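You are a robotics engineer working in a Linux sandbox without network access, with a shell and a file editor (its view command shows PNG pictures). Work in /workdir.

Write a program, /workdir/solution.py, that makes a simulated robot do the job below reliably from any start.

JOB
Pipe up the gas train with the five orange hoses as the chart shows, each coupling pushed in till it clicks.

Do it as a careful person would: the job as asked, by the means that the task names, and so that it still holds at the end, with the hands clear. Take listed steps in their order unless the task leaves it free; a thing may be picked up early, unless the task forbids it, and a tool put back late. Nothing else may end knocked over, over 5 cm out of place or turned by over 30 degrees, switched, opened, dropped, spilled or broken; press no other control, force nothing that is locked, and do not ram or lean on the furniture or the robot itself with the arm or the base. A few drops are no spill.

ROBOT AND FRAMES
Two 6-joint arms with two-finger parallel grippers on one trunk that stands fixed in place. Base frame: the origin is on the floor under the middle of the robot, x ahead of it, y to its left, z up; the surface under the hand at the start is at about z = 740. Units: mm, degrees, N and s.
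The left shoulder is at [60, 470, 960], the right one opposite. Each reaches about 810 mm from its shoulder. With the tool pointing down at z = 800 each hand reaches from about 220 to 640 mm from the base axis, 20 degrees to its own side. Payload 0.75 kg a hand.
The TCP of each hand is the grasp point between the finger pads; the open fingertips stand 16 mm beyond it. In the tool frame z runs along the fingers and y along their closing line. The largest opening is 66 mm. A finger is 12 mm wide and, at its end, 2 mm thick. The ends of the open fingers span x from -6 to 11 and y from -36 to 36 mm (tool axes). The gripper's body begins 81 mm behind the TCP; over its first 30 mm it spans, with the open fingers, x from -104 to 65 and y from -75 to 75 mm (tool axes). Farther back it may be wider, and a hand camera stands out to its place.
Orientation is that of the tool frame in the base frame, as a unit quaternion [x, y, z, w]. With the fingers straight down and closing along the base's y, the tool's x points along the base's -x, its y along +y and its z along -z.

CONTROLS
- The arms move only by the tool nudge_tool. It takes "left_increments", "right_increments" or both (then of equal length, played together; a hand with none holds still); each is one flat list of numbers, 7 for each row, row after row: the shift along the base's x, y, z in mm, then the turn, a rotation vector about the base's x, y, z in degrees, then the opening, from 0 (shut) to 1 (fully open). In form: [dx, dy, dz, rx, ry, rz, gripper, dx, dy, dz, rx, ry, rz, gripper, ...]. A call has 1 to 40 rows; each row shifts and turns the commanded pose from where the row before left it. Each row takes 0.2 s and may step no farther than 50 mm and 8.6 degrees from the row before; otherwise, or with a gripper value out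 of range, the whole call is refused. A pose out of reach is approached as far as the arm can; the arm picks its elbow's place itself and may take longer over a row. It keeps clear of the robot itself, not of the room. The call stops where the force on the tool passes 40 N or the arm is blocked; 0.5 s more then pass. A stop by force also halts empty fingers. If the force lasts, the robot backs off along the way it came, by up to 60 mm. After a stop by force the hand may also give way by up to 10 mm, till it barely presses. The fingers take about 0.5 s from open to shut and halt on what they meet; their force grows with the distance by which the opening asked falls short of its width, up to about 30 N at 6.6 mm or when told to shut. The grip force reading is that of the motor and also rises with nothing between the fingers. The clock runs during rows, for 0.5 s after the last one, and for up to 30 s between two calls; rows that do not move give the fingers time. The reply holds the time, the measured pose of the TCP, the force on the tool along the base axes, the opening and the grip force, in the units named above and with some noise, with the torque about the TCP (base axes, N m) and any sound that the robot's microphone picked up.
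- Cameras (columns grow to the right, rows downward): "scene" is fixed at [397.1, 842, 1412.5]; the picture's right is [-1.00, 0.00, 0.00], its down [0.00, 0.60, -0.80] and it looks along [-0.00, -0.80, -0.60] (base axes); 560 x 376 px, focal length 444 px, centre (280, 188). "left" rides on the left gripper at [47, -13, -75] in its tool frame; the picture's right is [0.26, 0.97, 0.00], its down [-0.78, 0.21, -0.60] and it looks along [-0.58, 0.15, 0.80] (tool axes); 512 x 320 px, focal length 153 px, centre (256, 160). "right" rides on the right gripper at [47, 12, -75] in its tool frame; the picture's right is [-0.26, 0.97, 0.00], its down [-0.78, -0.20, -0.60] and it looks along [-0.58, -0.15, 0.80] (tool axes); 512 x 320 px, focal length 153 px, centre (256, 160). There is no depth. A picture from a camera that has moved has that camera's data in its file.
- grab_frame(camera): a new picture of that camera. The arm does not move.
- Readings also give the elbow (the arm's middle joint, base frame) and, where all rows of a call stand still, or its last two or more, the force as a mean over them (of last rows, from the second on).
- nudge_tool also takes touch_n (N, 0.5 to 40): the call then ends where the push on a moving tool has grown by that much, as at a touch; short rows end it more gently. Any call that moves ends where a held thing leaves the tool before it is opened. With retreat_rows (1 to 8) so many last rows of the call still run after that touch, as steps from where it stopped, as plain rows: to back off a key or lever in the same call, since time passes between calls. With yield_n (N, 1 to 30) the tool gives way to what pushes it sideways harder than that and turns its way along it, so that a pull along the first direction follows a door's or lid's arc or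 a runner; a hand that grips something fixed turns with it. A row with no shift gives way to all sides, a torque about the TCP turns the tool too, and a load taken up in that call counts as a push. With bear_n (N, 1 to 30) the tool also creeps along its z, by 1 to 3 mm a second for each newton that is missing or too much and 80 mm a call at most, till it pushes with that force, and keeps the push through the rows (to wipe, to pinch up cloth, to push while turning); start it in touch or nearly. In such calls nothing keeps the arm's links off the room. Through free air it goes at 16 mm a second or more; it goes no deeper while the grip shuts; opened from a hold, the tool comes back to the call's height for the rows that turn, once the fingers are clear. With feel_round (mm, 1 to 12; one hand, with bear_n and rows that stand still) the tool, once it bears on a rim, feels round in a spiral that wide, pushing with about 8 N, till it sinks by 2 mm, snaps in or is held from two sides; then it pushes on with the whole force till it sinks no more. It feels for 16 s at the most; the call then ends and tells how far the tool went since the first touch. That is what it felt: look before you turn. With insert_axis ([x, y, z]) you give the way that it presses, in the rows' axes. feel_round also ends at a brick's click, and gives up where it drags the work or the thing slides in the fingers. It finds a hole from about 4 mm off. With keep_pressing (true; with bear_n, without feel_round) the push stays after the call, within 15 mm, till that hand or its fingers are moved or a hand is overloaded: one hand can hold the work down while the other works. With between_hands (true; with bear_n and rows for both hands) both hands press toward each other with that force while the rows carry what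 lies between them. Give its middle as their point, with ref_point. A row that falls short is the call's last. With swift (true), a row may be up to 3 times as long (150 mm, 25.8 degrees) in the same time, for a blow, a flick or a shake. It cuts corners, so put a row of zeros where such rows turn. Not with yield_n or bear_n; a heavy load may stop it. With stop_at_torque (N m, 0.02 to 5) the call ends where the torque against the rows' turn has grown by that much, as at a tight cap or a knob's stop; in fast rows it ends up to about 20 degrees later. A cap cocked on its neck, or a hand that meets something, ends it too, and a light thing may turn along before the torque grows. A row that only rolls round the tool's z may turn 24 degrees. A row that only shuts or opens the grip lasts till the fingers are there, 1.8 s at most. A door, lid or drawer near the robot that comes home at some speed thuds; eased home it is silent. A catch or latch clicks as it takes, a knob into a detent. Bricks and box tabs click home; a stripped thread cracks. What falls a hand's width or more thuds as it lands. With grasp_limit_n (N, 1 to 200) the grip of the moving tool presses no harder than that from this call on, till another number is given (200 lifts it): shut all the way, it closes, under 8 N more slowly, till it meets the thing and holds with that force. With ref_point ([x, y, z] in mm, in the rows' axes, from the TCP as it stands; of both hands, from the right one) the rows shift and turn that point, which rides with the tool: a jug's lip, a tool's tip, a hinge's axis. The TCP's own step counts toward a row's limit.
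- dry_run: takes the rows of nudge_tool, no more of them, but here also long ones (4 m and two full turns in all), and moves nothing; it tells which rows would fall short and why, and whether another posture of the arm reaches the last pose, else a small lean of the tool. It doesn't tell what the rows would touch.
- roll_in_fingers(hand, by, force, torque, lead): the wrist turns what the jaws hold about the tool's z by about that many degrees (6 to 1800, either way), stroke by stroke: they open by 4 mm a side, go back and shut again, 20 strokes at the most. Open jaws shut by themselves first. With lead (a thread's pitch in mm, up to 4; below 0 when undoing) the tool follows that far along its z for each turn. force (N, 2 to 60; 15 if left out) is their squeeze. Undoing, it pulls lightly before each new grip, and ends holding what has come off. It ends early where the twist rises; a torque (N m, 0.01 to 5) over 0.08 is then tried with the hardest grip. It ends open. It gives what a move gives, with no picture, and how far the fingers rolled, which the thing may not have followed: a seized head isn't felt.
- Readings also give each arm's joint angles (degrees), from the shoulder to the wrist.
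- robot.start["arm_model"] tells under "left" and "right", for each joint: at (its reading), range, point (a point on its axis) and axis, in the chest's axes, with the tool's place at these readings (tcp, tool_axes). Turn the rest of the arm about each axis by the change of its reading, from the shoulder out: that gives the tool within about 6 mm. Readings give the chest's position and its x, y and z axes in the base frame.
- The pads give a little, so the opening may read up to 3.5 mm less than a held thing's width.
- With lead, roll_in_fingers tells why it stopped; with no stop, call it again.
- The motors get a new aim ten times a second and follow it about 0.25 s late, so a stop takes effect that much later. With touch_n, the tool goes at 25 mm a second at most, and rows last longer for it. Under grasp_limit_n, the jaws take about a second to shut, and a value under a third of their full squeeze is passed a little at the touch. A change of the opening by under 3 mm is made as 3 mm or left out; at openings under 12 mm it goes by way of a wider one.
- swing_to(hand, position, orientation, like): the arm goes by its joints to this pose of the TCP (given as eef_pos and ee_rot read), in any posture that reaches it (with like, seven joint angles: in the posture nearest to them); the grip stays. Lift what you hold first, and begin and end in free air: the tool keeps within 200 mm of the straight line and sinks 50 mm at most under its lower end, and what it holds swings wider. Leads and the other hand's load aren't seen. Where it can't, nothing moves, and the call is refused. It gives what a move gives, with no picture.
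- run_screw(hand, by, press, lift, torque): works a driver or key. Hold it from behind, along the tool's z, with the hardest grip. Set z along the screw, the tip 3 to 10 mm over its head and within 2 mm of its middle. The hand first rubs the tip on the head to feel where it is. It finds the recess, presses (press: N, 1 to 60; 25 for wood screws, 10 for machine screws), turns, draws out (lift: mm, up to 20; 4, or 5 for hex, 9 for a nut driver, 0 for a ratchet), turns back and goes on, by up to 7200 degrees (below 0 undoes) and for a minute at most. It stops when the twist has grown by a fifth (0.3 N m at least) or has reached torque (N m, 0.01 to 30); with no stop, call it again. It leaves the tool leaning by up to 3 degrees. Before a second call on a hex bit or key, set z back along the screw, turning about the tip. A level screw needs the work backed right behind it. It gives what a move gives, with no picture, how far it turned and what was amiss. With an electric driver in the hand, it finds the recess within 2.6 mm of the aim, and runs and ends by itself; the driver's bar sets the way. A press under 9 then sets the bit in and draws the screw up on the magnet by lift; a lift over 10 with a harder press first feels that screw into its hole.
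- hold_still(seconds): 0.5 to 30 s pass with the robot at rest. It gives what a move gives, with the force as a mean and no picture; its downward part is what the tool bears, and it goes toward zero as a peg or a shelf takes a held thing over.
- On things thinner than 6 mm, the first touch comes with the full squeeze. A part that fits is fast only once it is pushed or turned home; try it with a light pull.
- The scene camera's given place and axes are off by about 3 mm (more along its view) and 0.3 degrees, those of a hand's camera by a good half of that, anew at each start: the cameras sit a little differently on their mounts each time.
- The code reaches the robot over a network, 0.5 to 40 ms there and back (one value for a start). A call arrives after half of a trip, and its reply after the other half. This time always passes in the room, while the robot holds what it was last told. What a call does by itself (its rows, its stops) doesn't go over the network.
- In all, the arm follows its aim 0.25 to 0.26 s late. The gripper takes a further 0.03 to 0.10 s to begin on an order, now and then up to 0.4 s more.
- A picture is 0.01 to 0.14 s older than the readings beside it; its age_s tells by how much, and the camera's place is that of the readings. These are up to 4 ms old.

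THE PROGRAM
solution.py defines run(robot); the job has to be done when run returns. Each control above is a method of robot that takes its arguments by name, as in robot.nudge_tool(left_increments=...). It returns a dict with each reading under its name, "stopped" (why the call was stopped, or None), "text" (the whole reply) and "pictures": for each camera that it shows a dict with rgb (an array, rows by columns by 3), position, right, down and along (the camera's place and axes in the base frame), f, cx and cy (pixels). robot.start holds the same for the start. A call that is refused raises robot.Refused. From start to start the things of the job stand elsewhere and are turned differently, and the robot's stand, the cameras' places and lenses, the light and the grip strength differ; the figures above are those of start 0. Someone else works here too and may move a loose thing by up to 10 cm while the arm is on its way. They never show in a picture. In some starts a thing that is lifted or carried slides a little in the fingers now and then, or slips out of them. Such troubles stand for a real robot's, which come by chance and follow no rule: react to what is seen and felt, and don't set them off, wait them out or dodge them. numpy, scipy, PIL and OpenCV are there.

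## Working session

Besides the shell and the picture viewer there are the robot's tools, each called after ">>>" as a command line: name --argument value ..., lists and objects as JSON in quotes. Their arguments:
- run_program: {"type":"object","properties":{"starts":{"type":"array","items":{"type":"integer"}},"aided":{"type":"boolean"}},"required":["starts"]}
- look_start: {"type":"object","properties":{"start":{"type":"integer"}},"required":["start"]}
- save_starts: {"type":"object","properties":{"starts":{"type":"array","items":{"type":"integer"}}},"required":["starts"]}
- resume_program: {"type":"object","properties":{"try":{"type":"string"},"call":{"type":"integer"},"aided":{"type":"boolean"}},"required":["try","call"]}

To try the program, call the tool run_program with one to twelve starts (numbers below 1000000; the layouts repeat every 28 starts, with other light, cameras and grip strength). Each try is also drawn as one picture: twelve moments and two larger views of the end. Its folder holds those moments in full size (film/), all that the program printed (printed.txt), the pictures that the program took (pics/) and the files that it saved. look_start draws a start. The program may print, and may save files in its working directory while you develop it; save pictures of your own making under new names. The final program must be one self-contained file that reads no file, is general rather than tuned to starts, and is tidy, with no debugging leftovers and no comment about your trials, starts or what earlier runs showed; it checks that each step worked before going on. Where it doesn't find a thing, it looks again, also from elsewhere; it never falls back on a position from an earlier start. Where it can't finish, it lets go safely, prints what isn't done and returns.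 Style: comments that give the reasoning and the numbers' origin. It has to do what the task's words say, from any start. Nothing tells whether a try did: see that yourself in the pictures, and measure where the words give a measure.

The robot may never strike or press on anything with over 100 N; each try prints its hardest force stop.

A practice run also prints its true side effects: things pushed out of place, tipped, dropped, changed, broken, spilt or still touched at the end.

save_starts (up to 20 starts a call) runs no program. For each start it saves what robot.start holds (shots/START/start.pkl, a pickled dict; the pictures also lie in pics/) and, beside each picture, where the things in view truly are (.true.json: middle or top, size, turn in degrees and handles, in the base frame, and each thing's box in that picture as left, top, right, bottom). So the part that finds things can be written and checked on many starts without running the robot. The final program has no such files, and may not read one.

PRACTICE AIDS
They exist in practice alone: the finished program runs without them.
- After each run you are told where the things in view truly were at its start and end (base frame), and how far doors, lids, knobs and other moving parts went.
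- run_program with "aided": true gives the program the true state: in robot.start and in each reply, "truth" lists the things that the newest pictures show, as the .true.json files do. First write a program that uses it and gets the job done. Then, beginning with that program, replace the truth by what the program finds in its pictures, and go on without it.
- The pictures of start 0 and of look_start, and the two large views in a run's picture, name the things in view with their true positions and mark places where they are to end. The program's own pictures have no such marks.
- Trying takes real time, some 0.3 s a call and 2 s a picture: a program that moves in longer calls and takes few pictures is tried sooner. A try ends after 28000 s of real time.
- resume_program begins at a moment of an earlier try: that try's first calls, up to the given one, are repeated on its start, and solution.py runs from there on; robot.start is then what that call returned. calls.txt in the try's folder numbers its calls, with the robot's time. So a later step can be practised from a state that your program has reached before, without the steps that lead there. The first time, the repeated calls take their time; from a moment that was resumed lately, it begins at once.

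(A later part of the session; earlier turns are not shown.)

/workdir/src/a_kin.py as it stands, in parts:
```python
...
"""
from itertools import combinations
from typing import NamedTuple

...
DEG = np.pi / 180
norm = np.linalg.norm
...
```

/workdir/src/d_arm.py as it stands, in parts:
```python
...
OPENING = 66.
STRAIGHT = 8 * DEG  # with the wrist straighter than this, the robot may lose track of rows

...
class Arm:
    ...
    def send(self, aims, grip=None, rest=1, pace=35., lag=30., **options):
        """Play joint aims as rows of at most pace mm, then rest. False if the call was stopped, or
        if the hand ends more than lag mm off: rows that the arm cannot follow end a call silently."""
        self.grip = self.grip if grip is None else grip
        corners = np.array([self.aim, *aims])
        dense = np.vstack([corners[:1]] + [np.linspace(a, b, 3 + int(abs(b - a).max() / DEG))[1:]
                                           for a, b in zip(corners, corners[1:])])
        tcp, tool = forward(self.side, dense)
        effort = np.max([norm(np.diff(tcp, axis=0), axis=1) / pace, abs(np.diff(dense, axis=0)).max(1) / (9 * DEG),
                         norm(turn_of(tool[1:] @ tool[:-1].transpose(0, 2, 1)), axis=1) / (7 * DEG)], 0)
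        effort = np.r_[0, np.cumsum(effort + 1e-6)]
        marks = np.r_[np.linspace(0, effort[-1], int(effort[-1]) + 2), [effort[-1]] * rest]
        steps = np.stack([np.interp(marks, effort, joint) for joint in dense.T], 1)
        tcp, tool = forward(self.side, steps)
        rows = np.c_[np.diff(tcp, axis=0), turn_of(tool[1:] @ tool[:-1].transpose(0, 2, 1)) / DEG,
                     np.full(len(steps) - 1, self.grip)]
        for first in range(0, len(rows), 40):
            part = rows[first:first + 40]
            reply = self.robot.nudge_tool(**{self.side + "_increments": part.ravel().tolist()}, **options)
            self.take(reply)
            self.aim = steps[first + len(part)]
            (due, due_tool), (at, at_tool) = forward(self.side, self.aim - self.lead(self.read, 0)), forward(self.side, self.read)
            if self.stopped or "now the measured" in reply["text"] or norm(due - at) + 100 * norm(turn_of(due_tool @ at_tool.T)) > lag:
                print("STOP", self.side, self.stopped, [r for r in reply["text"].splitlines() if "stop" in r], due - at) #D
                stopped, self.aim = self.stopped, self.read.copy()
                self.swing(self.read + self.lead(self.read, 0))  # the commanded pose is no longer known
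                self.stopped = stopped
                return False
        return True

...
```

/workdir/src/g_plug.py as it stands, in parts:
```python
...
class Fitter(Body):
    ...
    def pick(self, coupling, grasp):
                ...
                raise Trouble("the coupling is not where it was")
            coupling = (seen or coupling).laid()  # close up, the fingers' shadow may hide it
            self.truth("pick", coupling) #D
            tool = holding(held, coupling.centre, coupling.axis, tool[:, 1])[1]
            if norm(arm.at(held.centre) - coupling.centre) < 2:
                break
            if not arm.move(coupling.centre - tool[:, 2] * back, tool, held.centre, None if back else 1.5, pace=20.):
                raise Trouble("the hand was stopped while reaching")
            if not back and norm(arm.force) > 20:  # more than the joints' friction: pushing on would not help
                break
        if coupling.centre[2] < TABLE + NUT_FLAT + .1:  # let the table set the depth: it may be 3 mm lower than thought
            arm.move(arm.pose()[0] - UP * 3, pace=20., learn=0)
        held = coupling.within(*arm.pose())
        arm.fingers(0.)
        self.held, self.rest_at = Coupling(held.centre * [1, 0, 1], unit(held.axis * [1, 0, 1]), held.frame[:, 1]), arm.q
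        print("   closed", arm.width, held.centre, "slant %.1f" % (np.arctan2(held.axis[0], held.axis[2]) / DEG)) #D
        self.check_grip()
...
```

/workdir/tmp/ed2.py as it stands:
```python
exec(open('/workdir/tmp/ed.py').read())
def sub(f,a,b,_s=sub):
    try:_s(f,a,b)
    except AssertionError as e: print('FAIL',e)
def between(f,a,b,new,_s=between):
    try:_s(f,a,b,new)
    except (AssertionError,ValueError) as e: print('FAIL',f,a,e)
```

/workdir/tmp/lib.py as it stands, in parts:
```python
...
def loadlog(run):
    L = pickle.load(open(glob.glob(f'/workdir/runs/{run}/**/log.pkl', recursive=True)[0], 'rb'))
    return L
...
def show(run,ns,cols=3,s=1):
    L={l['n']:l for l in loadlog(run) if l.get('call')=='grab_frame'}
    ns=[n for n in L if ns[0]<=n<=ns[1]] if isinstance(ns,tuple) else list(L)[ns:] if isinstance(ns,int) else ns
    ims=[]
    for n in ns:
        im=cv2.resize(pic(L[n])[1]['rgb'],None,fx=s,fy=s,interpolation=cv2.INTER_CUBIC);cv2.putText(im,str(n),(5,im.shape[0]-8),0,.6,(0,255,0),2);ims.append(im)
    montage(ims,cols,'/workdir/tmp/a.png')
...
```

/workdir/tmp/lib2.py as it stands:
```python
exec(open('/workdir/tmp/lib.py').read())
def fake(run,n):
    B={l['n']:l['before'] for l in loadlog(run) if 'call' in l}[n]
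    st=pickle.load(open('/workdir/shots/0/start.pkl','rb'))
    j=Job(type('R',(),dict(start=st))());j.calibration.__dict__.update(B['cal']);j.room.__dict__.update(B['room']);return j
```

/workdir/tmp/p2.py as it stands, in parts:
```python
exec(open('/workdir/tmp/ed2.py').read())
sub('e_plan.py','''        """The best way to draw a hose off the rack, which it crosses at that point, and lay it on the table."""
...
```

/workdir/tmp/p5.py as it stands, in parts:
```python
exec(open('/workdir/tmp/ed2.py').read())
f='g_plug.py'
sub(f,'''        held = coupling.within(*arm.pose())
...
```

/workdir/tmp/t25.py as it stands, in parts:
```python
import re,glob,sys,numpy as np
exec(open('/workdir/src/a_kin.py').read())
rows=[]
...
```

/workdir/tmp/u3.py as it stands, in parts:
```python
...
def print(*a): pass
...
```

View /workdir/runs/029_start69/film.png

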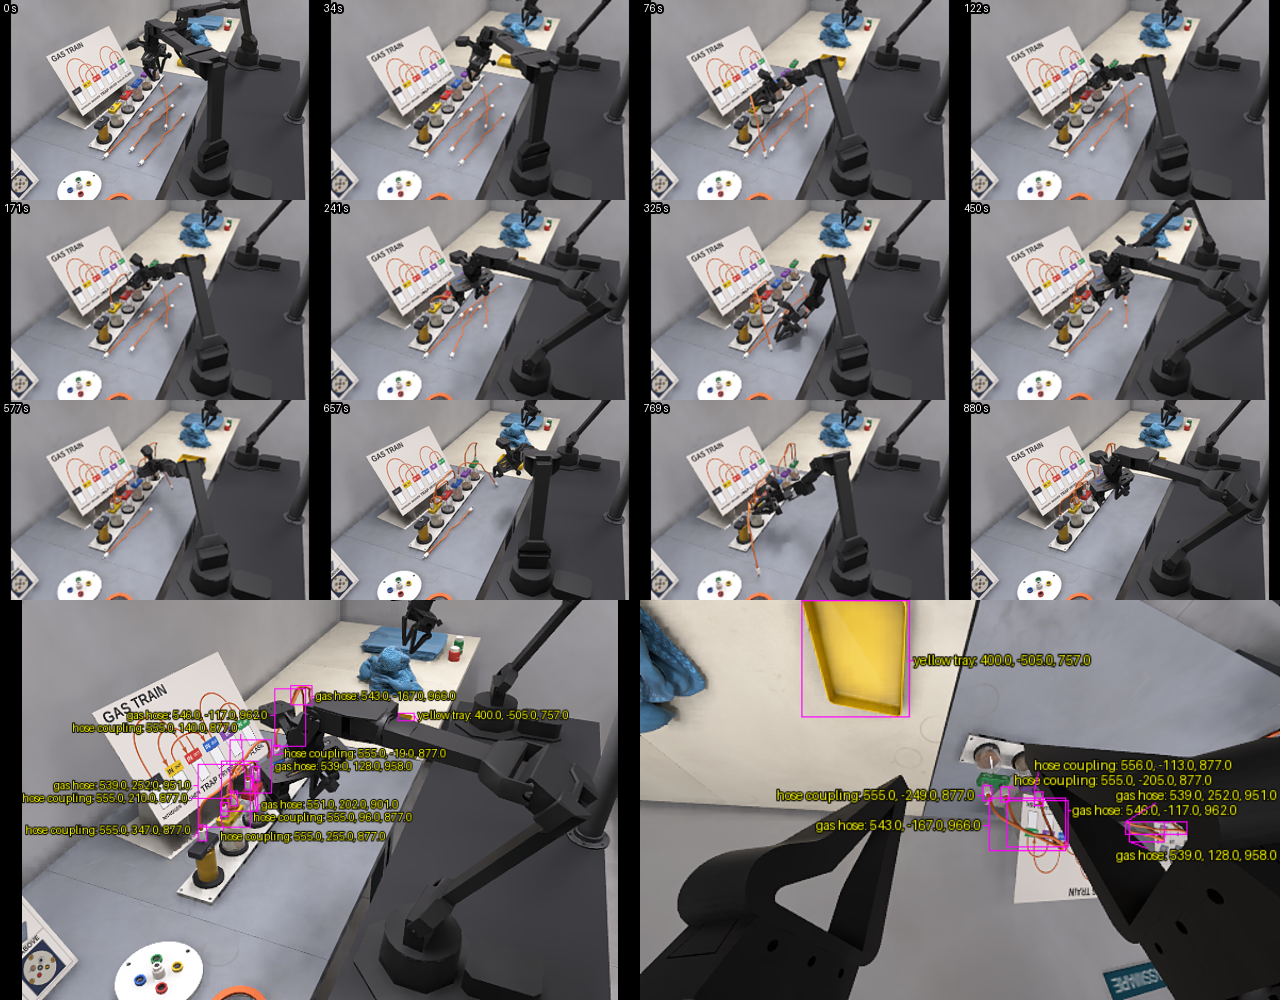

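```bash
cd /workdir && cat tmp/t38* | head -20; python tmp/t38.py 029_start69 144 172 2>&1 | cut -c1-220; sed -n '/^\[14[0-9]\]/,/^\[215\]/p' runs/029_start69/out.txt | cut -c1-200 | head -50; python - <<'E'
exec(open('/workdir/tmp/lib2.py').read())
L=[l['n'] for l in loadlog('029_start69') if l.get('call')=='grab_frame']
print([n for n in L if 130<n<215], L[-6:])
show('029_start69',[n for n in L if 140<n<185][:6]+L[-5:-2],3,1)
E
```

```text
exec(open('/workdir/tmp/lib.py').read())
run,a,b=sys.argv[1],int(sys.argv[2]),int(sys.argv[3])
for l in loadlog(run):
    if 'call' in l and a<=l['n']<=b and l['call']!='grab_frame':
        r=l['r'];B=l['before'];s=B['side'];rows=np.array(l['kw'].get(s+'_increments',[0]*7)).reshape(-1,7)
        extra=[t for t in r['text'].splitlines() if not any(k in t for k in ('left_','right_','time','chest','stops so far'))]
        print(l['n'],l['call'][:5],s[0],len(rows),'d',rows[:,:3].sum(0).round(0),'pos',r[s+'_eef_pos'],'F',r.get(s+'_mean force',r[s+'_ft_force']),'w',r[s+'_grip_width'],'q',np.delete(r[s+'_joint angles'],2).round(0),' '.join(extra)[:150])
144 nudge l 18 d [ 70. 203. 143.] pos [438.8, 205.5, 975.3] F [3.62, -4.69, -1.68] w 14.6 q [ 58.  16. 113. -83.  65. 152.] left joints allow a turn about the tool's z of: [320.0, -20.0]
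145 nudge l 7 d [ 52.  -7. -40.] pos [486.2, 199.1, 938.1] F [-4.14, 5.0, -0.11] w 14.6 q [ 52.  28.  94. -67.  68. 115.] left joints allow a turn about the tool's z of: [290.0, -60.0]
147 nudge l 3 d [27.  0. -7.] pos [512.6, 199.3, 929.5] F [-4.9, 5.8, -0.3] w 14.6 q [ 50.  32.  89. -67.  66. 113.] left joints allow a turn about the tool's z of: [280.0, -60.0]
148 nudge l 6 d [0. 0. 0.] pos [513.2, 198.6, 930.2] F [-4.66, 4.92, 0.49] w 27.6 q [ 50.  32.  89. -67.  66. 112.] left joints allow a turn about the tool's z of: [280.0, -60.0]
149 nudge l 4 d [0. 0. 0.] pos [513.6, 198.5, 930.1] F [-3.57, 3.68, 0.88] w 13.3 q [ 50.  32.  89. -67.  66. 112.] left joints allow a turn about the tool's z of: [280.0, -60.0]
150 nudge l 4 d [ 39.   0. -12.] pos [550.6, 200.1, 916.8] F [-5.6, 5.4, 0.5] w 13.3 q [ 46.  37.  82. -67.  64. 110.] left joints allow a turn about the tool's z of: [280.0, -60.0]
151 nudge l 4 d [-2.  3. 38.] pos [549.0, 201.6, 940.4] F [-0.1, -1.2, -5.2] w 13.0 q [ 46.  34.  82. -66.  65. 107.] left joints allow a turn about the tool's z of: [280.0, -60.0]
152 nudge l 17 d [-196. -195. -167.] pos [427.8, 46.3, 811.9] F [24.1, 10.2, 15.0] w 13.0 q [42. 41. 81. 29. 43. 98.] left joints allow a turn about the tool's z of: [270.0, -70.0]
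153 swing l 1 d [0 0 0] pos [438.6, 52.7, 814.3] F [3.4, 1.1, 2.6] w 13.0 q [41. 41. 81. 29. 42. 97.] 
154 nudge l 6 d [-75. -36. -28.] pos [430.0, 47.5, 812.9] F [24.9, 7.1, 13.4] w 13.0 q [42. 41. 81. 31. 43. 98.] left joints allow a turn about the tool's z of: [270.0, -70.0]
155 swing l 1 d [0 0 0] pos [439.5, 52.9, 815.2] F [5.3, 0.2, 1.6] w 13.0 q [41. 41. 81. 31. 43. 97.] 
156 nudge l 6 d [-77. -38. -29.] pos [430.9, 46.9, 811.8] F [24.1, 8.7, 13.5] w 13.0 q [42. 41. 81. 31. 43. 98.] left joints allow a turn about the tool's z of: [270.0, -70.0]
157 swing l 1 d [0 0 0] pos [440.0, 52.1, 814.1] F [4.8, 1.1, 2.5] w 13.0 q [41. 41. 81. 30. 43. 97.] 
158 nudge l 4 d [0. 0. 0.] pos [444.4, 54.9, 814.4] F [2.1, 0.46, 1.4] w 29.1 q [40. 41. 80. 30. 43. 97.] left joints allow a turn about the tool's z of: [270.0, -70.0]
159 nudge l 5 d [10. 36. 52.] pos [441.4, 79.4, 860.8] F [6.0, -5.4, -2.7] w 29.1 q [38. 34. 84. 28. 47. 98.] left joints allow a turn about the tool's z of: [270.0, -70.0]
160 nudge l 13 d [-98. 125. 192.] pos [348.3, 205.2, 1055.2] F [0.2, -0.8, -2.7] w 66.0 q [44.  7. 83. -3. 91. 46.] left joints allow a turn about the tool's z of: [220.0, -130.0]
162 nudge l 4 d [ 39.  33. -15.] pos [386.7, 233.0, 1044.9] F [4.1, -5.5, 1.8] w 66.0 q [ 43.  -0.  95. -15.  72.  47.] left joints allow a turn about the tool's z of: [220.0, -120.0]
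164 nudge l 9 d [-78. 170.  15.] pos [310.1, 405.7, 1067.2] F [3.1, -1.9, 2.5] w 66.0 q [ 11. -31. 119.   4.  74. -18.] left joints allow a turn about the tool's z of: [150.0, -190.0]
165 nudge r 9 d [ 31. 270. -12.] pos [349.6, -131.2, 1054.5] F [-3.6, -4.0, -3.4] w 66.0 q [51. 16. 70. -3. 93. 48.] right joints allow a turn about the tool's z of: [120.0, -220.0]
167 nudge r 4 d [ 39. -34.  -1.] pos [387.6, -161.0, 1049.0] F [3.9, 5.2, 1.8] w 66.0 q [ 50.   8.  84. -16.  74.  49.] right joints allow a turn about the tool's z of: [120.0, -220.0]
169 nudge r 10 d [ -71. -236.   13.] pos [316.8, -397.9, 1070.2] F [3.0, 1.5, 1.4] w 66.0 q [ 13. -31. 119.   4.  71. -22.] right joints allow a turn about the tool's z of: [190.0, -150.0]
170 nudge l 21 d [ 116. -357. -264.] pos [418.8, 56.7, 796.0] F [-5.45, 4.93, 1.99] w 29.1 q [ 42.  44.  77.  27.  51. 101.] left joints allow a turn about the tool's z of: [270.0, -70.0]
172 nudge l 3 d [  1. -13. -33.] pos [418.7, 41.4, 763.1] F [-5.5, 4.6, 2.9] w 29.1 q [42. 49. 76. 34. 47. 96.] left joints allow a turn about the tool's z of: [270.0, -80.0]
[141]    closed 14.6 [ 5.   0.3 12.8] slant 60.1
[143]       true held [363.0, -2.0, 814.0] seen-true [ 0.3 -3.1  0.1] tilt true 87 seen 87
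[143]    held False 0.88 [0.87, 0.45, 0.31, 0.75, 0.77, 0.25, 0.37] [ 5.6  0.5 12.7] slant 57.1 side -0.3
[143]    seat az 30 [ -45.5   37.5   81.2   65.1   63.8 -108.2] from [ -48.1   39.8   81.6  -34.8   46.3 -102.4]
[146]       true held [490.0, 211.0, 921.0] seen-true [ 0.8 -3.7  0.1] tilt true 1 seen 1
[146]    held False 0.83 [0.83, 0.37, 0.43, 0.72, 0.67, 0.29, 0.34] [ 5.7  0.5 12.1] slant 56.4 side -0.3
[147] DROP first [-45.8 147.5 924.3]
[150] Looking again: the hand was stopped near the port
[152] STOP left None [] [-73.5 -35.7 -26.9]
[154] STOP left None [] [-76.9 -36.3 -28. ]
[156] STOP left None [] [-77.7 -35.7 -26.9]
[157] Letting go here: the arm was stopped on its way
[168] found [(0.98, [([383.0, -223.0, 749.0], 0.94, 3.2), ([476.0, 126.0, 751.0], 0.59, 8.9)]), (0.94, [([336.0, 160.0, 749.0], 0.92, 2.9), ([481.0, -171.0, 746.0], 0.72, 8.0)]), (0.97, [([402.0, 384.
[168] MOVE WASHER OUT  left cost 5.3 [416.7  24.1 748.3] [-0.3 -1.  -0.1] 138 [-42.8  50.2  73.3 -30.8  48.1 -99. ]
[171]    refind 0.77 [1.25, 1.19] [ 1.4 -0.9 -1.5] [-0.2 -1.  -0. ] [-0.3 -1.  -0.1]
[171]       true pick [417.0, 27.0, 747.0] seen-true [ 1.  -3.8  0. ] tilt true 90 seen 90
[173]    refind 0.77 [1.27, 1.21] [-0.   0.1 -0.1] [-0.2 -1.  -0. ] [-0.2 -1.  -0. ]
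[173]       true pick [417.0, 27.0, 747.0] seen-true [ 1.  -3.7  0. ] tilt true 90 seen 90
[176]    refind 0.77 [1.27, 1.21] [0.1 0.  0.1] [-0.2 -1.   0. ] [-0.2 -1.  -0. ]
[176]       true pick [417.0, 27.0, 747.0] seen-true [ 1.  -3.7  0. ] tilt true 90 seen 90
[178]    closed 14.6 [ 3.4  0.3 12.6] slant 59.7
[180]       true held [417.0, 27.0, 817.0] seen-true [ 0.4 -3.5  0.4] tilt true 90 seen 90
[180]    held False 0.90 [0.89, 0.33, 0.44, 0.8, 0.79, 0.24, 0.26] [ 3.8  0.6 12.1] slant 59.6 side -0.3
[180]    seat az 30 [ -46.2   38.2   82.    68.3   64.5 -111.2] from [-41.6  42.8  75.1 -34.3  52.4 -98.9]
[183]       true held [488.0, 206.0, 921.0] seen-true [ 1.2 -3.7 -0.3] tilt true 1 seen 1
[183]    held False 0.78 [0.78, 0.42, 0.34, 0.72, 0.66, 0.37, 0.33] [ 3.6  0.6 12.1] slant 60.7 side -0.5
[185]       true held [552.0, 207.0, 899.0] seen-true [ 1.6 -4.4  0.5] tilt true 0 seen 0
[185]    held False 0.90 [0.9, 0.47, 0.39, 0.78, 0.78, 0.37, 0.34] [ 3.5  0.6 12.3] slant 60.6 side -0.5
[185]    sight True [  0.7  75.  110.    0.7] miss [-4.6 -1.9  9.7] tilt [-0.3 -0.2] fk-seen [-0.7  0.4  0.5]
[189]       true held [556.0, 212.0, 895.0] seen-true [ 1.7 -3.9 -0.2] tilt true 1 seen 0
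[189]    held True 0.82 [0.85, 0.49, 0.42, 0.74, 0.72, 0.36, 0.33] [ 3.6  0.5 12.3] slant 60.7 side -0.7
[189]    sight True [  0.8  74.  112.    0.6] miss [1.8 0.8 5. ] tilt [-0.  -0.5] fk-seen [-0.7  0.4  0.7]
[193]    spot 3 [0. 0.] poised [0.3 0.1 2.7] landed [ 0.2 -0.  -3.9] [0.9 1.9 6.3]
[194]    spot 5 [0. 0.] poised [0.3 0.1 2.7] landed [ 0.1  0.1 -7.1] [ 1.6 -3.8  9.1]
[195]    push 8 0 [ 0.   0.1 -1.3] [ 1.3  0.  15.7] 
[196]    push 11 0 [ 0.4 -0.1 -2.3] [ 1.9 -2.4 20.2] 
[197]    push 13 0 [ 0.2  0.  -6.3] [ 2.9 -1.6 22.5] heard: snap
[201]    standing 0.64 gap -0.5
[201]       true seat [555.0, 210.0, 877.0] seen-true [ 1.6 -3.7  0.1] tilt true 0 seen 0
[202] SEATED WASHER OUT True -0.5 0
[209] traced q 0.99 4 [423.  355.  762.5] [-0.3  0.2 -0.9] dist 200 az 132
[216]    close 2 [423.1 355.2 763.2] [-0.3  0.2 -0.9] 0.73 0.52
[216]       true end [421.0, 358.0, 763.0] seen-true [ 2.1 -2.8  0.2] tilt true 21 seen 21
[216] MOVE DRYER IN  left cost 0.9 [423.1 355.2 763.2] [-0.3  0.2 -0.9] None [ -44.4   42.4  111.5   66.3   68.5 -128.6]
[220]    refind 0.67 [1.13, 1.07] [ 0.1 -0.3 -0.2] [-0.3  0.2 -0.9] [-0.3  0.2 -0.9]
[220]       true pick [421.0, 358.0, 763.0] seen-true [ 2.2 -3.1 -0. ] tilt true 21 seen 21
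[222]    refind 0.72 [1.21, 1.15] [-0.5  0.2  0.5] [-0.3  0.2 -0.9] [-0.3  0.2 -0.9]
[222]       true pick [421.0, 358.0, 763.0] seen-true [ 1.7 -2.8  0.4] tilt true 21 seen 21
[226]    refind 0.74 [1.16, 1.1] [ 0.4 -0.2 -0.3] [-0.3  0.2 -0.9] [-0.3  0.2 -0.9]
[226]       true pick [421.0, 358.0, 763.0] seen-true [ 2.1 -3.   0.1] tilt true 21 seen 21
[131, 134, 136, 139, 143, 146, 161, 163, 166, 168, 171, 173, 176, 180, 183, 185, 189, 201, 204, 206, 208, 209, 214] [589, 592, 594, 596, 601, 603]
```

View /workdir/tmp/a.png

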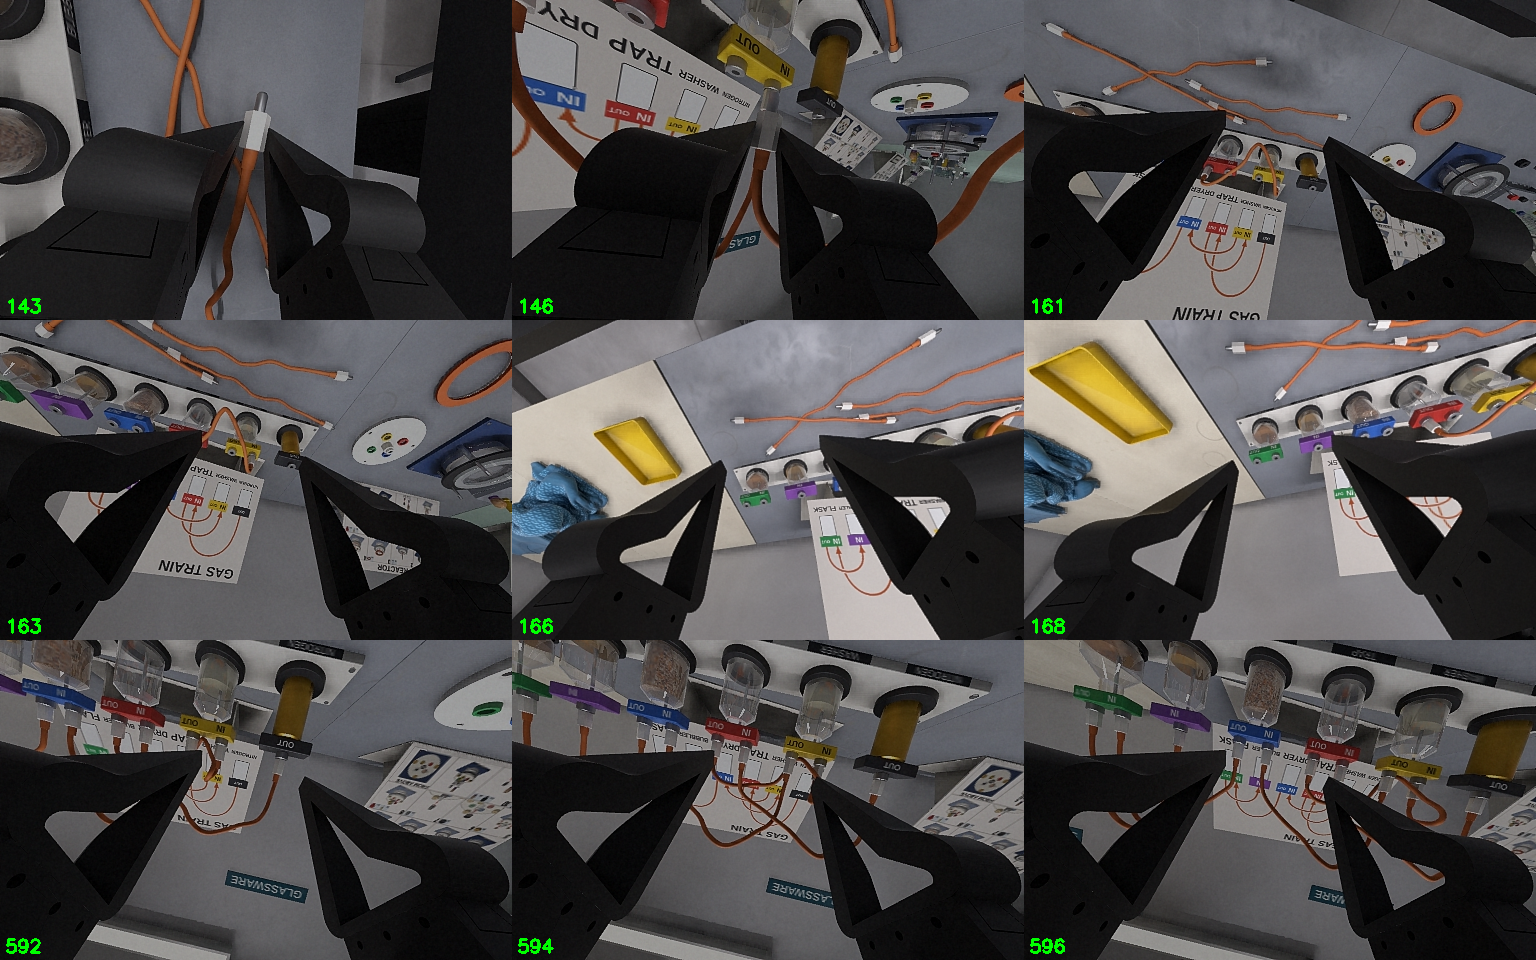

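```bash
cd /workdir && cat > tmp/p3.py <<'E'
exec(open('/workdir/tmp/ed2.py').read())
sub('d_arm.py','''STRAIGHT = 8 * DEG''','''RESISTED = 20.  # a force reading above this is more than the joints' friction (15 N or so)
STRAIGHT = 8 * DEG''')
sub('d_arm.py','''                stopped, self.aim = self.stopped, self.read.copy()
''','''                stopped, self.aim = self.stopped or norm(self.force) > RESISTED, self.read.copy()
''')
sub('g_plug.py','''norm(arm.force) > 20:  # more than the joints' friction: pushing on would not help''','''norm(arm.force) > RESISTED:  # pushing on would not help''')
sub('a_kin.py','from itertools import combinations\n','')
E
grep -n combinations src/*.py; python tmp/p3.py
cat > final.sh <<'E'
#!/bin/bash
# the finished program: the sources without their development lines
cat src/*.py | grep -v '#D$' > ${1:-solution.py}; python -m py_compile ${1:-solution.py} && rm -rf __pycache__ tmp/__pycache__
E
chmod +x final.sh; ./final.sh tmp/final.py; wc -l tmp/final.py; python -c "import pyflakes" ; python -c "import black"; awk '{l=length($0); if(l>120)a++; if(l>130)b++; if(l>140)c++} END{print a,b,c}' tmp/final.py
cat > tmp/lint.py <<'E'
import ast,sys,re,collections
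src=open(sys.argv[1]).read();t=ast.parse(src)
loads=collections.Counter(n.id for n in ast.walk(t) if isinstance(n,ast.Name) and isinstance(n.ctx,ast.Load))
attrs=collections.Counter(n.attr for n in ast.walk(t) if isinstance(n,ast.Attribute) and isinstance(n.ctx,ast.Load))
import builtins
top=set(dir(builtins))
for n in t.body:
    names=[]
    if isinstance(n,(ast.FunctionDef,ast.ClassDef)): names=[n.name]
    elif isinstance(n,ast.Assign): names=[x.id for g in n.targets for x in ast.walk(g) if isinstance(x,ast.Name)]
    elif isinstance(n,(ast.Import,ast.ImportFrom)): names=[(a.asname or a.name) for a in n.names]
    top|=set(names)
    for k in names:
        if not loads[k] and k!='run': print('unused global',k)
for n in ast.walk(t):
    if isinstance(n,ast.Attribute) and isinstance(n.ctx,ast.Store) and not attrs[n.attr]: print('unused attr',n.attr,n.lineno)
    if isinstance(n,ast.ClassDef):
        for m in n.body:
            if isinstance(m,ast.FunctionDef) and not attrs[m.name] and not m.name.startswith('__'): print('unused method',m.name)
            if isinstance(m,ast.FunctionDef) and not ast.get_docstring(m) and not m.name.startswith('__'): print('   no doc',n.name,m.name)
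    if isinstance(n,ast.FunctionDef):
        st={x.id for x in ast.walk(n) if isinstance(x,ast.Name) and isinstance(x.ctx,ast.Store)}|{a.arg for a in n.args.args}
        ld={x.id for x in ast.walk(n) if isinstance(x,ast.Name) and isinstance(x.ctx,ast.Load)}
        for k in st-ld-{'_','self'}: print('unused local',n.name,k,n.lineno)
fs=[n for n in t.body if isinstance(n,ast.FunctionDef)]+[m for n in t.body if isinstance(n,ast.ClassDef) for m in n.body if isinstance(m,ast.FunctionDef)]
for n in fs:
    st={x.id for x in ast.walk(n) if isinstance(x,ast.Name) and isinstance(x.ctx,ast.Store)}|{x.arg for x in ast.walk(n) if isinstance(x,ast.arg)}|{x.name for x in ast.walk(n) if isinstance(x,(ast.FunctionDef,ast.ExceptHandler))}
    for x in ast.walk(n):
        if isinstance(x,ast.Name) and isinstance(x.ctx,ast.Load) and x.id not in st|top: print('UNDEFINED',n.name,x.id,x.lineno)
print('prints:',[n.lineno for n in ast.walk(t) if isinstance(n,ast.Call) and getattr(n.func,'id','')in('print','note','open')])
E
python tmp/lint.py tmp/final.py | grep -v 'no doc'; awk 'length($0)>120 {print NR": "length($0)}' tmp/final.py | wc -l
```

```text
src/a_kin.py:6:from itertools import combinations
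1974 tmp/final.py
45 9 3
unused local posture_cost side 1221
prints: [1974, 1971, 1795, 1960]
45Traceback (most recent call last):
  File "<string>", line 1, in <module>
    import pyflakes
ModuleNotFoundError: No module named 'pyflakes'
Traceback (most recent call last):
  File "<string>", line 1, in <module>
    import black
ModuleNotFoundError: No module named 'black'
```

```bash
cd /workdir && grep -n "RESISTED" src/*.py && awk 'length($0)>120 && $0 !~ /#D$/ {print FILENAME":"FNR": "$0}' src/*.py
```

```text
src/d_arm.py:13:RESISTED = 20.  # a force reading above this is more than the joints' friction (15 N or so)
src/d_arm.py:96:                stopped, self.aim = self.stopped or norm(self.force) > RESISTED, self.read.copy()
src/g_plug.py:37:            if not back and norm(arm.force) > RESISTED:  # pushing on would not help
src/a_kin.py:124:         q = q + np.linalg.solve(jac.T @ jac + stiffness**2 * np.eye(6), jac.T @ miss + stiffness**2 * (start - q) * free)
src/b_see.py:154:     normal = across @ view.axes[:, :2].T - np.outer((across * (pixels - view.centre)).sum(1) / view.focal, view.axes[:, 2])
src/b_see.py:189:             edges.add(centre + radial * BORE_RADIUS, tangent, radial, self.BORE, free and seen_from[2] > .2 * norm(seen_from))
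src/b_see.py:197:                 edges.add(centre + out * RING_RADIUS - np.outer([.25, .45, .65, .85], UP) * RING_HEIGHT, UP, out, self.RING)
src/b_see.py:213:         half = np.sqrt(np.maximum((RING_RADIUS + .7)**2 - ((off + nearest[..., None] * sight[:, :2])**2).sum(2), 0) / length)
src/b_see.py:225:         return np.select([kinds == 0, kinds < self.RING_FOOT, kinds == self.RING_FOOT, kinds < self.BORE, kinds == self.BORE],
src/c_find.py:130:         weight = (view.sees(centres) & view.sees(rears - axes * 12)) * np.minimum(2 * norm(along, axis=-1), 1) * norm(normal, axis=-1)
src/c_find.py:139:     bright = cv2.dilate(view.pale, np.ones((5, 5), np.uint8)) > .5 * cv2.dilate(view.red * solid, np.ones((3, 3), np.uint8))
src/c_find.py:192:         return min(norm(np.cross(c.centre - other.centre, sights), axis=1) if sights else [np.inf]) < 7 or norm(c.centre - other.centre) < 13
src/c_find.py:246:         guesses.append((Coupling(view.eye + sight * (TABLE + NUT_FLAT - view.eye[2]) / sight[2], level(moved.axis)), 8, .02))
src/c_find.py:282:         off = [sample(gap, view.project(points)) * view.depth(points) / view.focal / 5 for view, gap in zip(views, gaps)]
src/c_find.py:289:         return np.maximum(points[..., 2] - TABLE - 10, 0) / 60 + 6 * (1 - (ways * unit(points - coupling.centre)).sum(-1))
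src/c_find.py:297:         total = (costs[:, None] + misfit(points) + .9 * (bends**2).sum(1) + np.maximum(TABLE + 2 - points[..., 2], 0) / 3
src/c_find.py:307:             merit = costs / count - .4 * coupling_score(views, centres, ways) + .15 * ((count * step + past - length) / 20)**2
src/c_find.py:316:     behind, points, ahead = [np.stack([np.interp(np.add(lengths, d), marks, x) for x in curve.T], -1) for d in (-8, 0, 8)]
src/c_find.py:364:     dims = [(dimming(view, hose.curve, lengths[near.any(1)]), dimming(view, other.curve, lengths[near.any(0)])) for view in views]
src/c_find.py:374:     fingers = coupling.centre - UP * 2 + [a * coupling.axis + b * across for a in (-12, -4, 4) for b in (-17, -12, 12, 17)]
src/c_find.py:377:     cost = (4 * orange.max() + 4 * (not coupling.lying) + 8 * (coupling.centre[2] > TABLE + 50) + 6 * max(.7 - coupling.score, 0)
src/d_arm.py:93:             (due, due_tool), (at, at_tool) = forward(self.side, self.aim - self.lead(self.read, 0)), forward(self.side, self.read)
src/d_arm.py:94:             if self.stopped or "now the measured" in reply["text"] or norm(due - at) + 100 * norm(turn_of(due_tool @ at_tool.T)) > lag:
src/e_plan.py:100:             paths = np.clip(start + share * (goal - start) + np.einsum("kso,nkj->nsj", bends, shapes), JOINT_LOW, JOINT_HIGH)
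src/e_plan.py:151:     return 2 * sum(max(1 - room / (enough * DEG), 0) for room, enough in ((margin, 15), (q[2] - CRANK, 45), (abs(q[4]), 30)))
src/e_plan.py:156:     return abs(other - q).max() < 45 * DEG and min(abs(q[4]), abs(other[4])) > STRAIGHT + 4 * DEG and q[4] * other[4] > 0
src/e_plan.py:184:     return sorted([option._replace(cost=option.cost + max(7 - gap, 0) / 3) for option, gap in zip(options, gaps) if gap > 1],
src/e_plan.py:240:         return self.once(coupling, lambda: [grasp for side in SHOULDER for grasp in grasps(self.room, side, coupling)[:40]])
src/e_plan.py:245:             options = self.once((grasp.side, port, *grasp.held.centre), lambda: seats(self.room, grasp.side, grasp.held, port))
src/e_plan.py:272:                             [(Coupling(*stretch(curve, length)), self.move(end, port).cost + self.whim * self.room.random.random())
src/e_plan.py:298:         table = [[min((move._replace(cost=move.cost + c.trouble) for c in hose.ends for move in [self.first_move(c, pair)]),
src/e_plan.py:306:             move = min([self.relay(c, [(place, onward + c.trouble + 3 * norm(place.axis - c.axis)) for place, onward in places])
src/f_job.py:34:         x = fit_edges([view], RackModel(self.room.plugged), origin, axes, view.eye, np.diag([6] * 3 + [.3 * DEG] * 3)**2,
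src/f_job.py:91:         for azimuth in sorted(range(-90, 91, 15), key=lambda azimuth: abs(abs(azimuth) - 30) + self.room.random.uniform(0, 10)):
src/f_job.py:94:                     new = self.looks_from([(point - pointing(azimuth * DEG, pitch * DEG)[:, 2] * distance, azimuth, pitch)])
src/g_plug.py:43:         self.held, self.rest_at = Coupling(held.centre * [1, 0, 1], unit(held.axis * [1, 0, 1]), held.frame[:, 1]), arm.q
src/g_plug.py:55:         if not (arm.move(tcp + tool[:, 2] * 6, tool, within=3, pace=20.) and arm.fingers(0.) and 2 < arm.width < NUT_WIDTHS[0]):
src/g_plug.py:111:             self.travel(line(arm.side, before, top + UP * 70 + back * 100, lean @ tool, held.tip)[-1], held, strain, pace=25., rest=3)
src/h_job.py:24:             views += self.looks_from([([330, s * 170, 1050] + shift, 0, 0), ([370, s * 200, 1040] + shift, 0, 18)], [side])
src/h_job.py:52:         return curve[k] if coupling.centre[2] < TABLE + 50 and x[0] < -PLATE_HALF[0] - TIP and k and abs(y[k]) < PLATE_HALF[1] else None
src/h_job.py:61:                           and norm(stretch(other.curve, np.arange(0, SPAN, 4))[0][:, :2] - c.centre[:2], axis=1).min() < 45]
src/h_job.py:62:                 away = [pair for pair in pairs if abs(np.mean([self.room.port(name)[1] for name in pair]) - place[1]) > 160]
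src/h_job.py:74:         for stations in ([([x - 230, y - t * 150, 960], t * 40, 40), ([x - 240, y, 1040], 0, 38), ([x - 230, y + t * 100, 1000], -t * 25, 40)],
src/h_job.py:75:                          [([x - 170, y + t * 220, 1060], -t * 50, 25), ([x - 130, y, 1130], 0, 10), ([x - 170, y - t * 260, 1060], t * 50, 25)]):
src/h_job.py:76:             views += self.looks_from([(place + shift, azimuth, pitch) for place, azimuth, pitch in stations]) + [self.scene()]
src/h_job.py:99:         c = surest(find_couplings(self.close_up(top + UP * 18), lambda points: norm(points - top - UP * 25, axis=-1) < 22))
src/h_job.py:130:                 room.hose = hanging(room.port(anchor), azimuth_of(forward(move.rest.side, move.rest.q)[0] - room.port(anchor)))[0]
src/h_job.py:145:             near = sorted((view for view in views if view.pinned and view.sees(top + UP * 30)), key=lambda view: norm(view.eye - top))
```

```bash
cd /workdir && cat tmp/ed.py; python tmp/lint.py tmp/final.py | grep 'no doc' | tr -s ' ' | sed 's/ no doc //' | tr '\n' ';'; grep -n "posture_cost" src/*.py; grep -n "fit\b" src/b_see.py src/f_job.py
```

```text
def sub(f,a,b):
    f='/workdir/src/'+f if '/' not in f else f
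    s=open(f).read(); assert s.count(a)==1,(f,a,s.count(a)); open(f,'w').write(s.replace(a,b))
def between(f,a,b,new):
    """replace from the start of a up to (not including) b; b=None: to the end"""
    f='/workdir/src/'+f if '/' not in f else f
    s=open(f).read(); assert s.count(a)==1,(f,a,s.count(a)); i=s.index(a); j=len(s) if b is None else s.index(b,i+1)
    open(f,'w').write(s[:i]+new+s[j:])
View depth;View project;View sees;View ray;Outline add;Outline arrays;RackModel outline;Calibration begin;Calibration rack;Calibration offsets;Calibration tool_pose;CouplingModel outline;Coupling tip;Coupling axis;Coupling lying;Coupling within;Arm q;Arm clicked;Arm pose;Room local;Room port;Planner once;Planner grasps;Planner move;Body picture;Body park;Body use;Fitter check_grip;Fitter step_back;Fitter plug;Job pipe_up;src/e_plan.py:148:def posture_cost(side, q):
src/e_plan.py:181:                    options.append(Grasp(cost + abs(slant - 62) / 15 + posture_cost(side, q), side, q, held))
src/e_plan.py:196:                    rows.append([posture_cost(side, q) + (azimuth / (70 * DEG))**2, azimuth, *q, *above])
src/b_see.py:367:        view.fit = heads.mean() if len(heads) else 0, len(heads), found.sum(), x @ hold @ x #D
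src/b_see.py:368:        # In the hand's shadow few of the heads' edges show; that will do once a false fit is unlikely.
src/f_job.py:113:            print("rack not found", self.calibration.rack(), [v.fit for v in views]) #D
src/f_job.py:120:            print("rack", self.calibration.rack()[0], [np.round(v.fit, 2).tolist() for v in views]) #D
```

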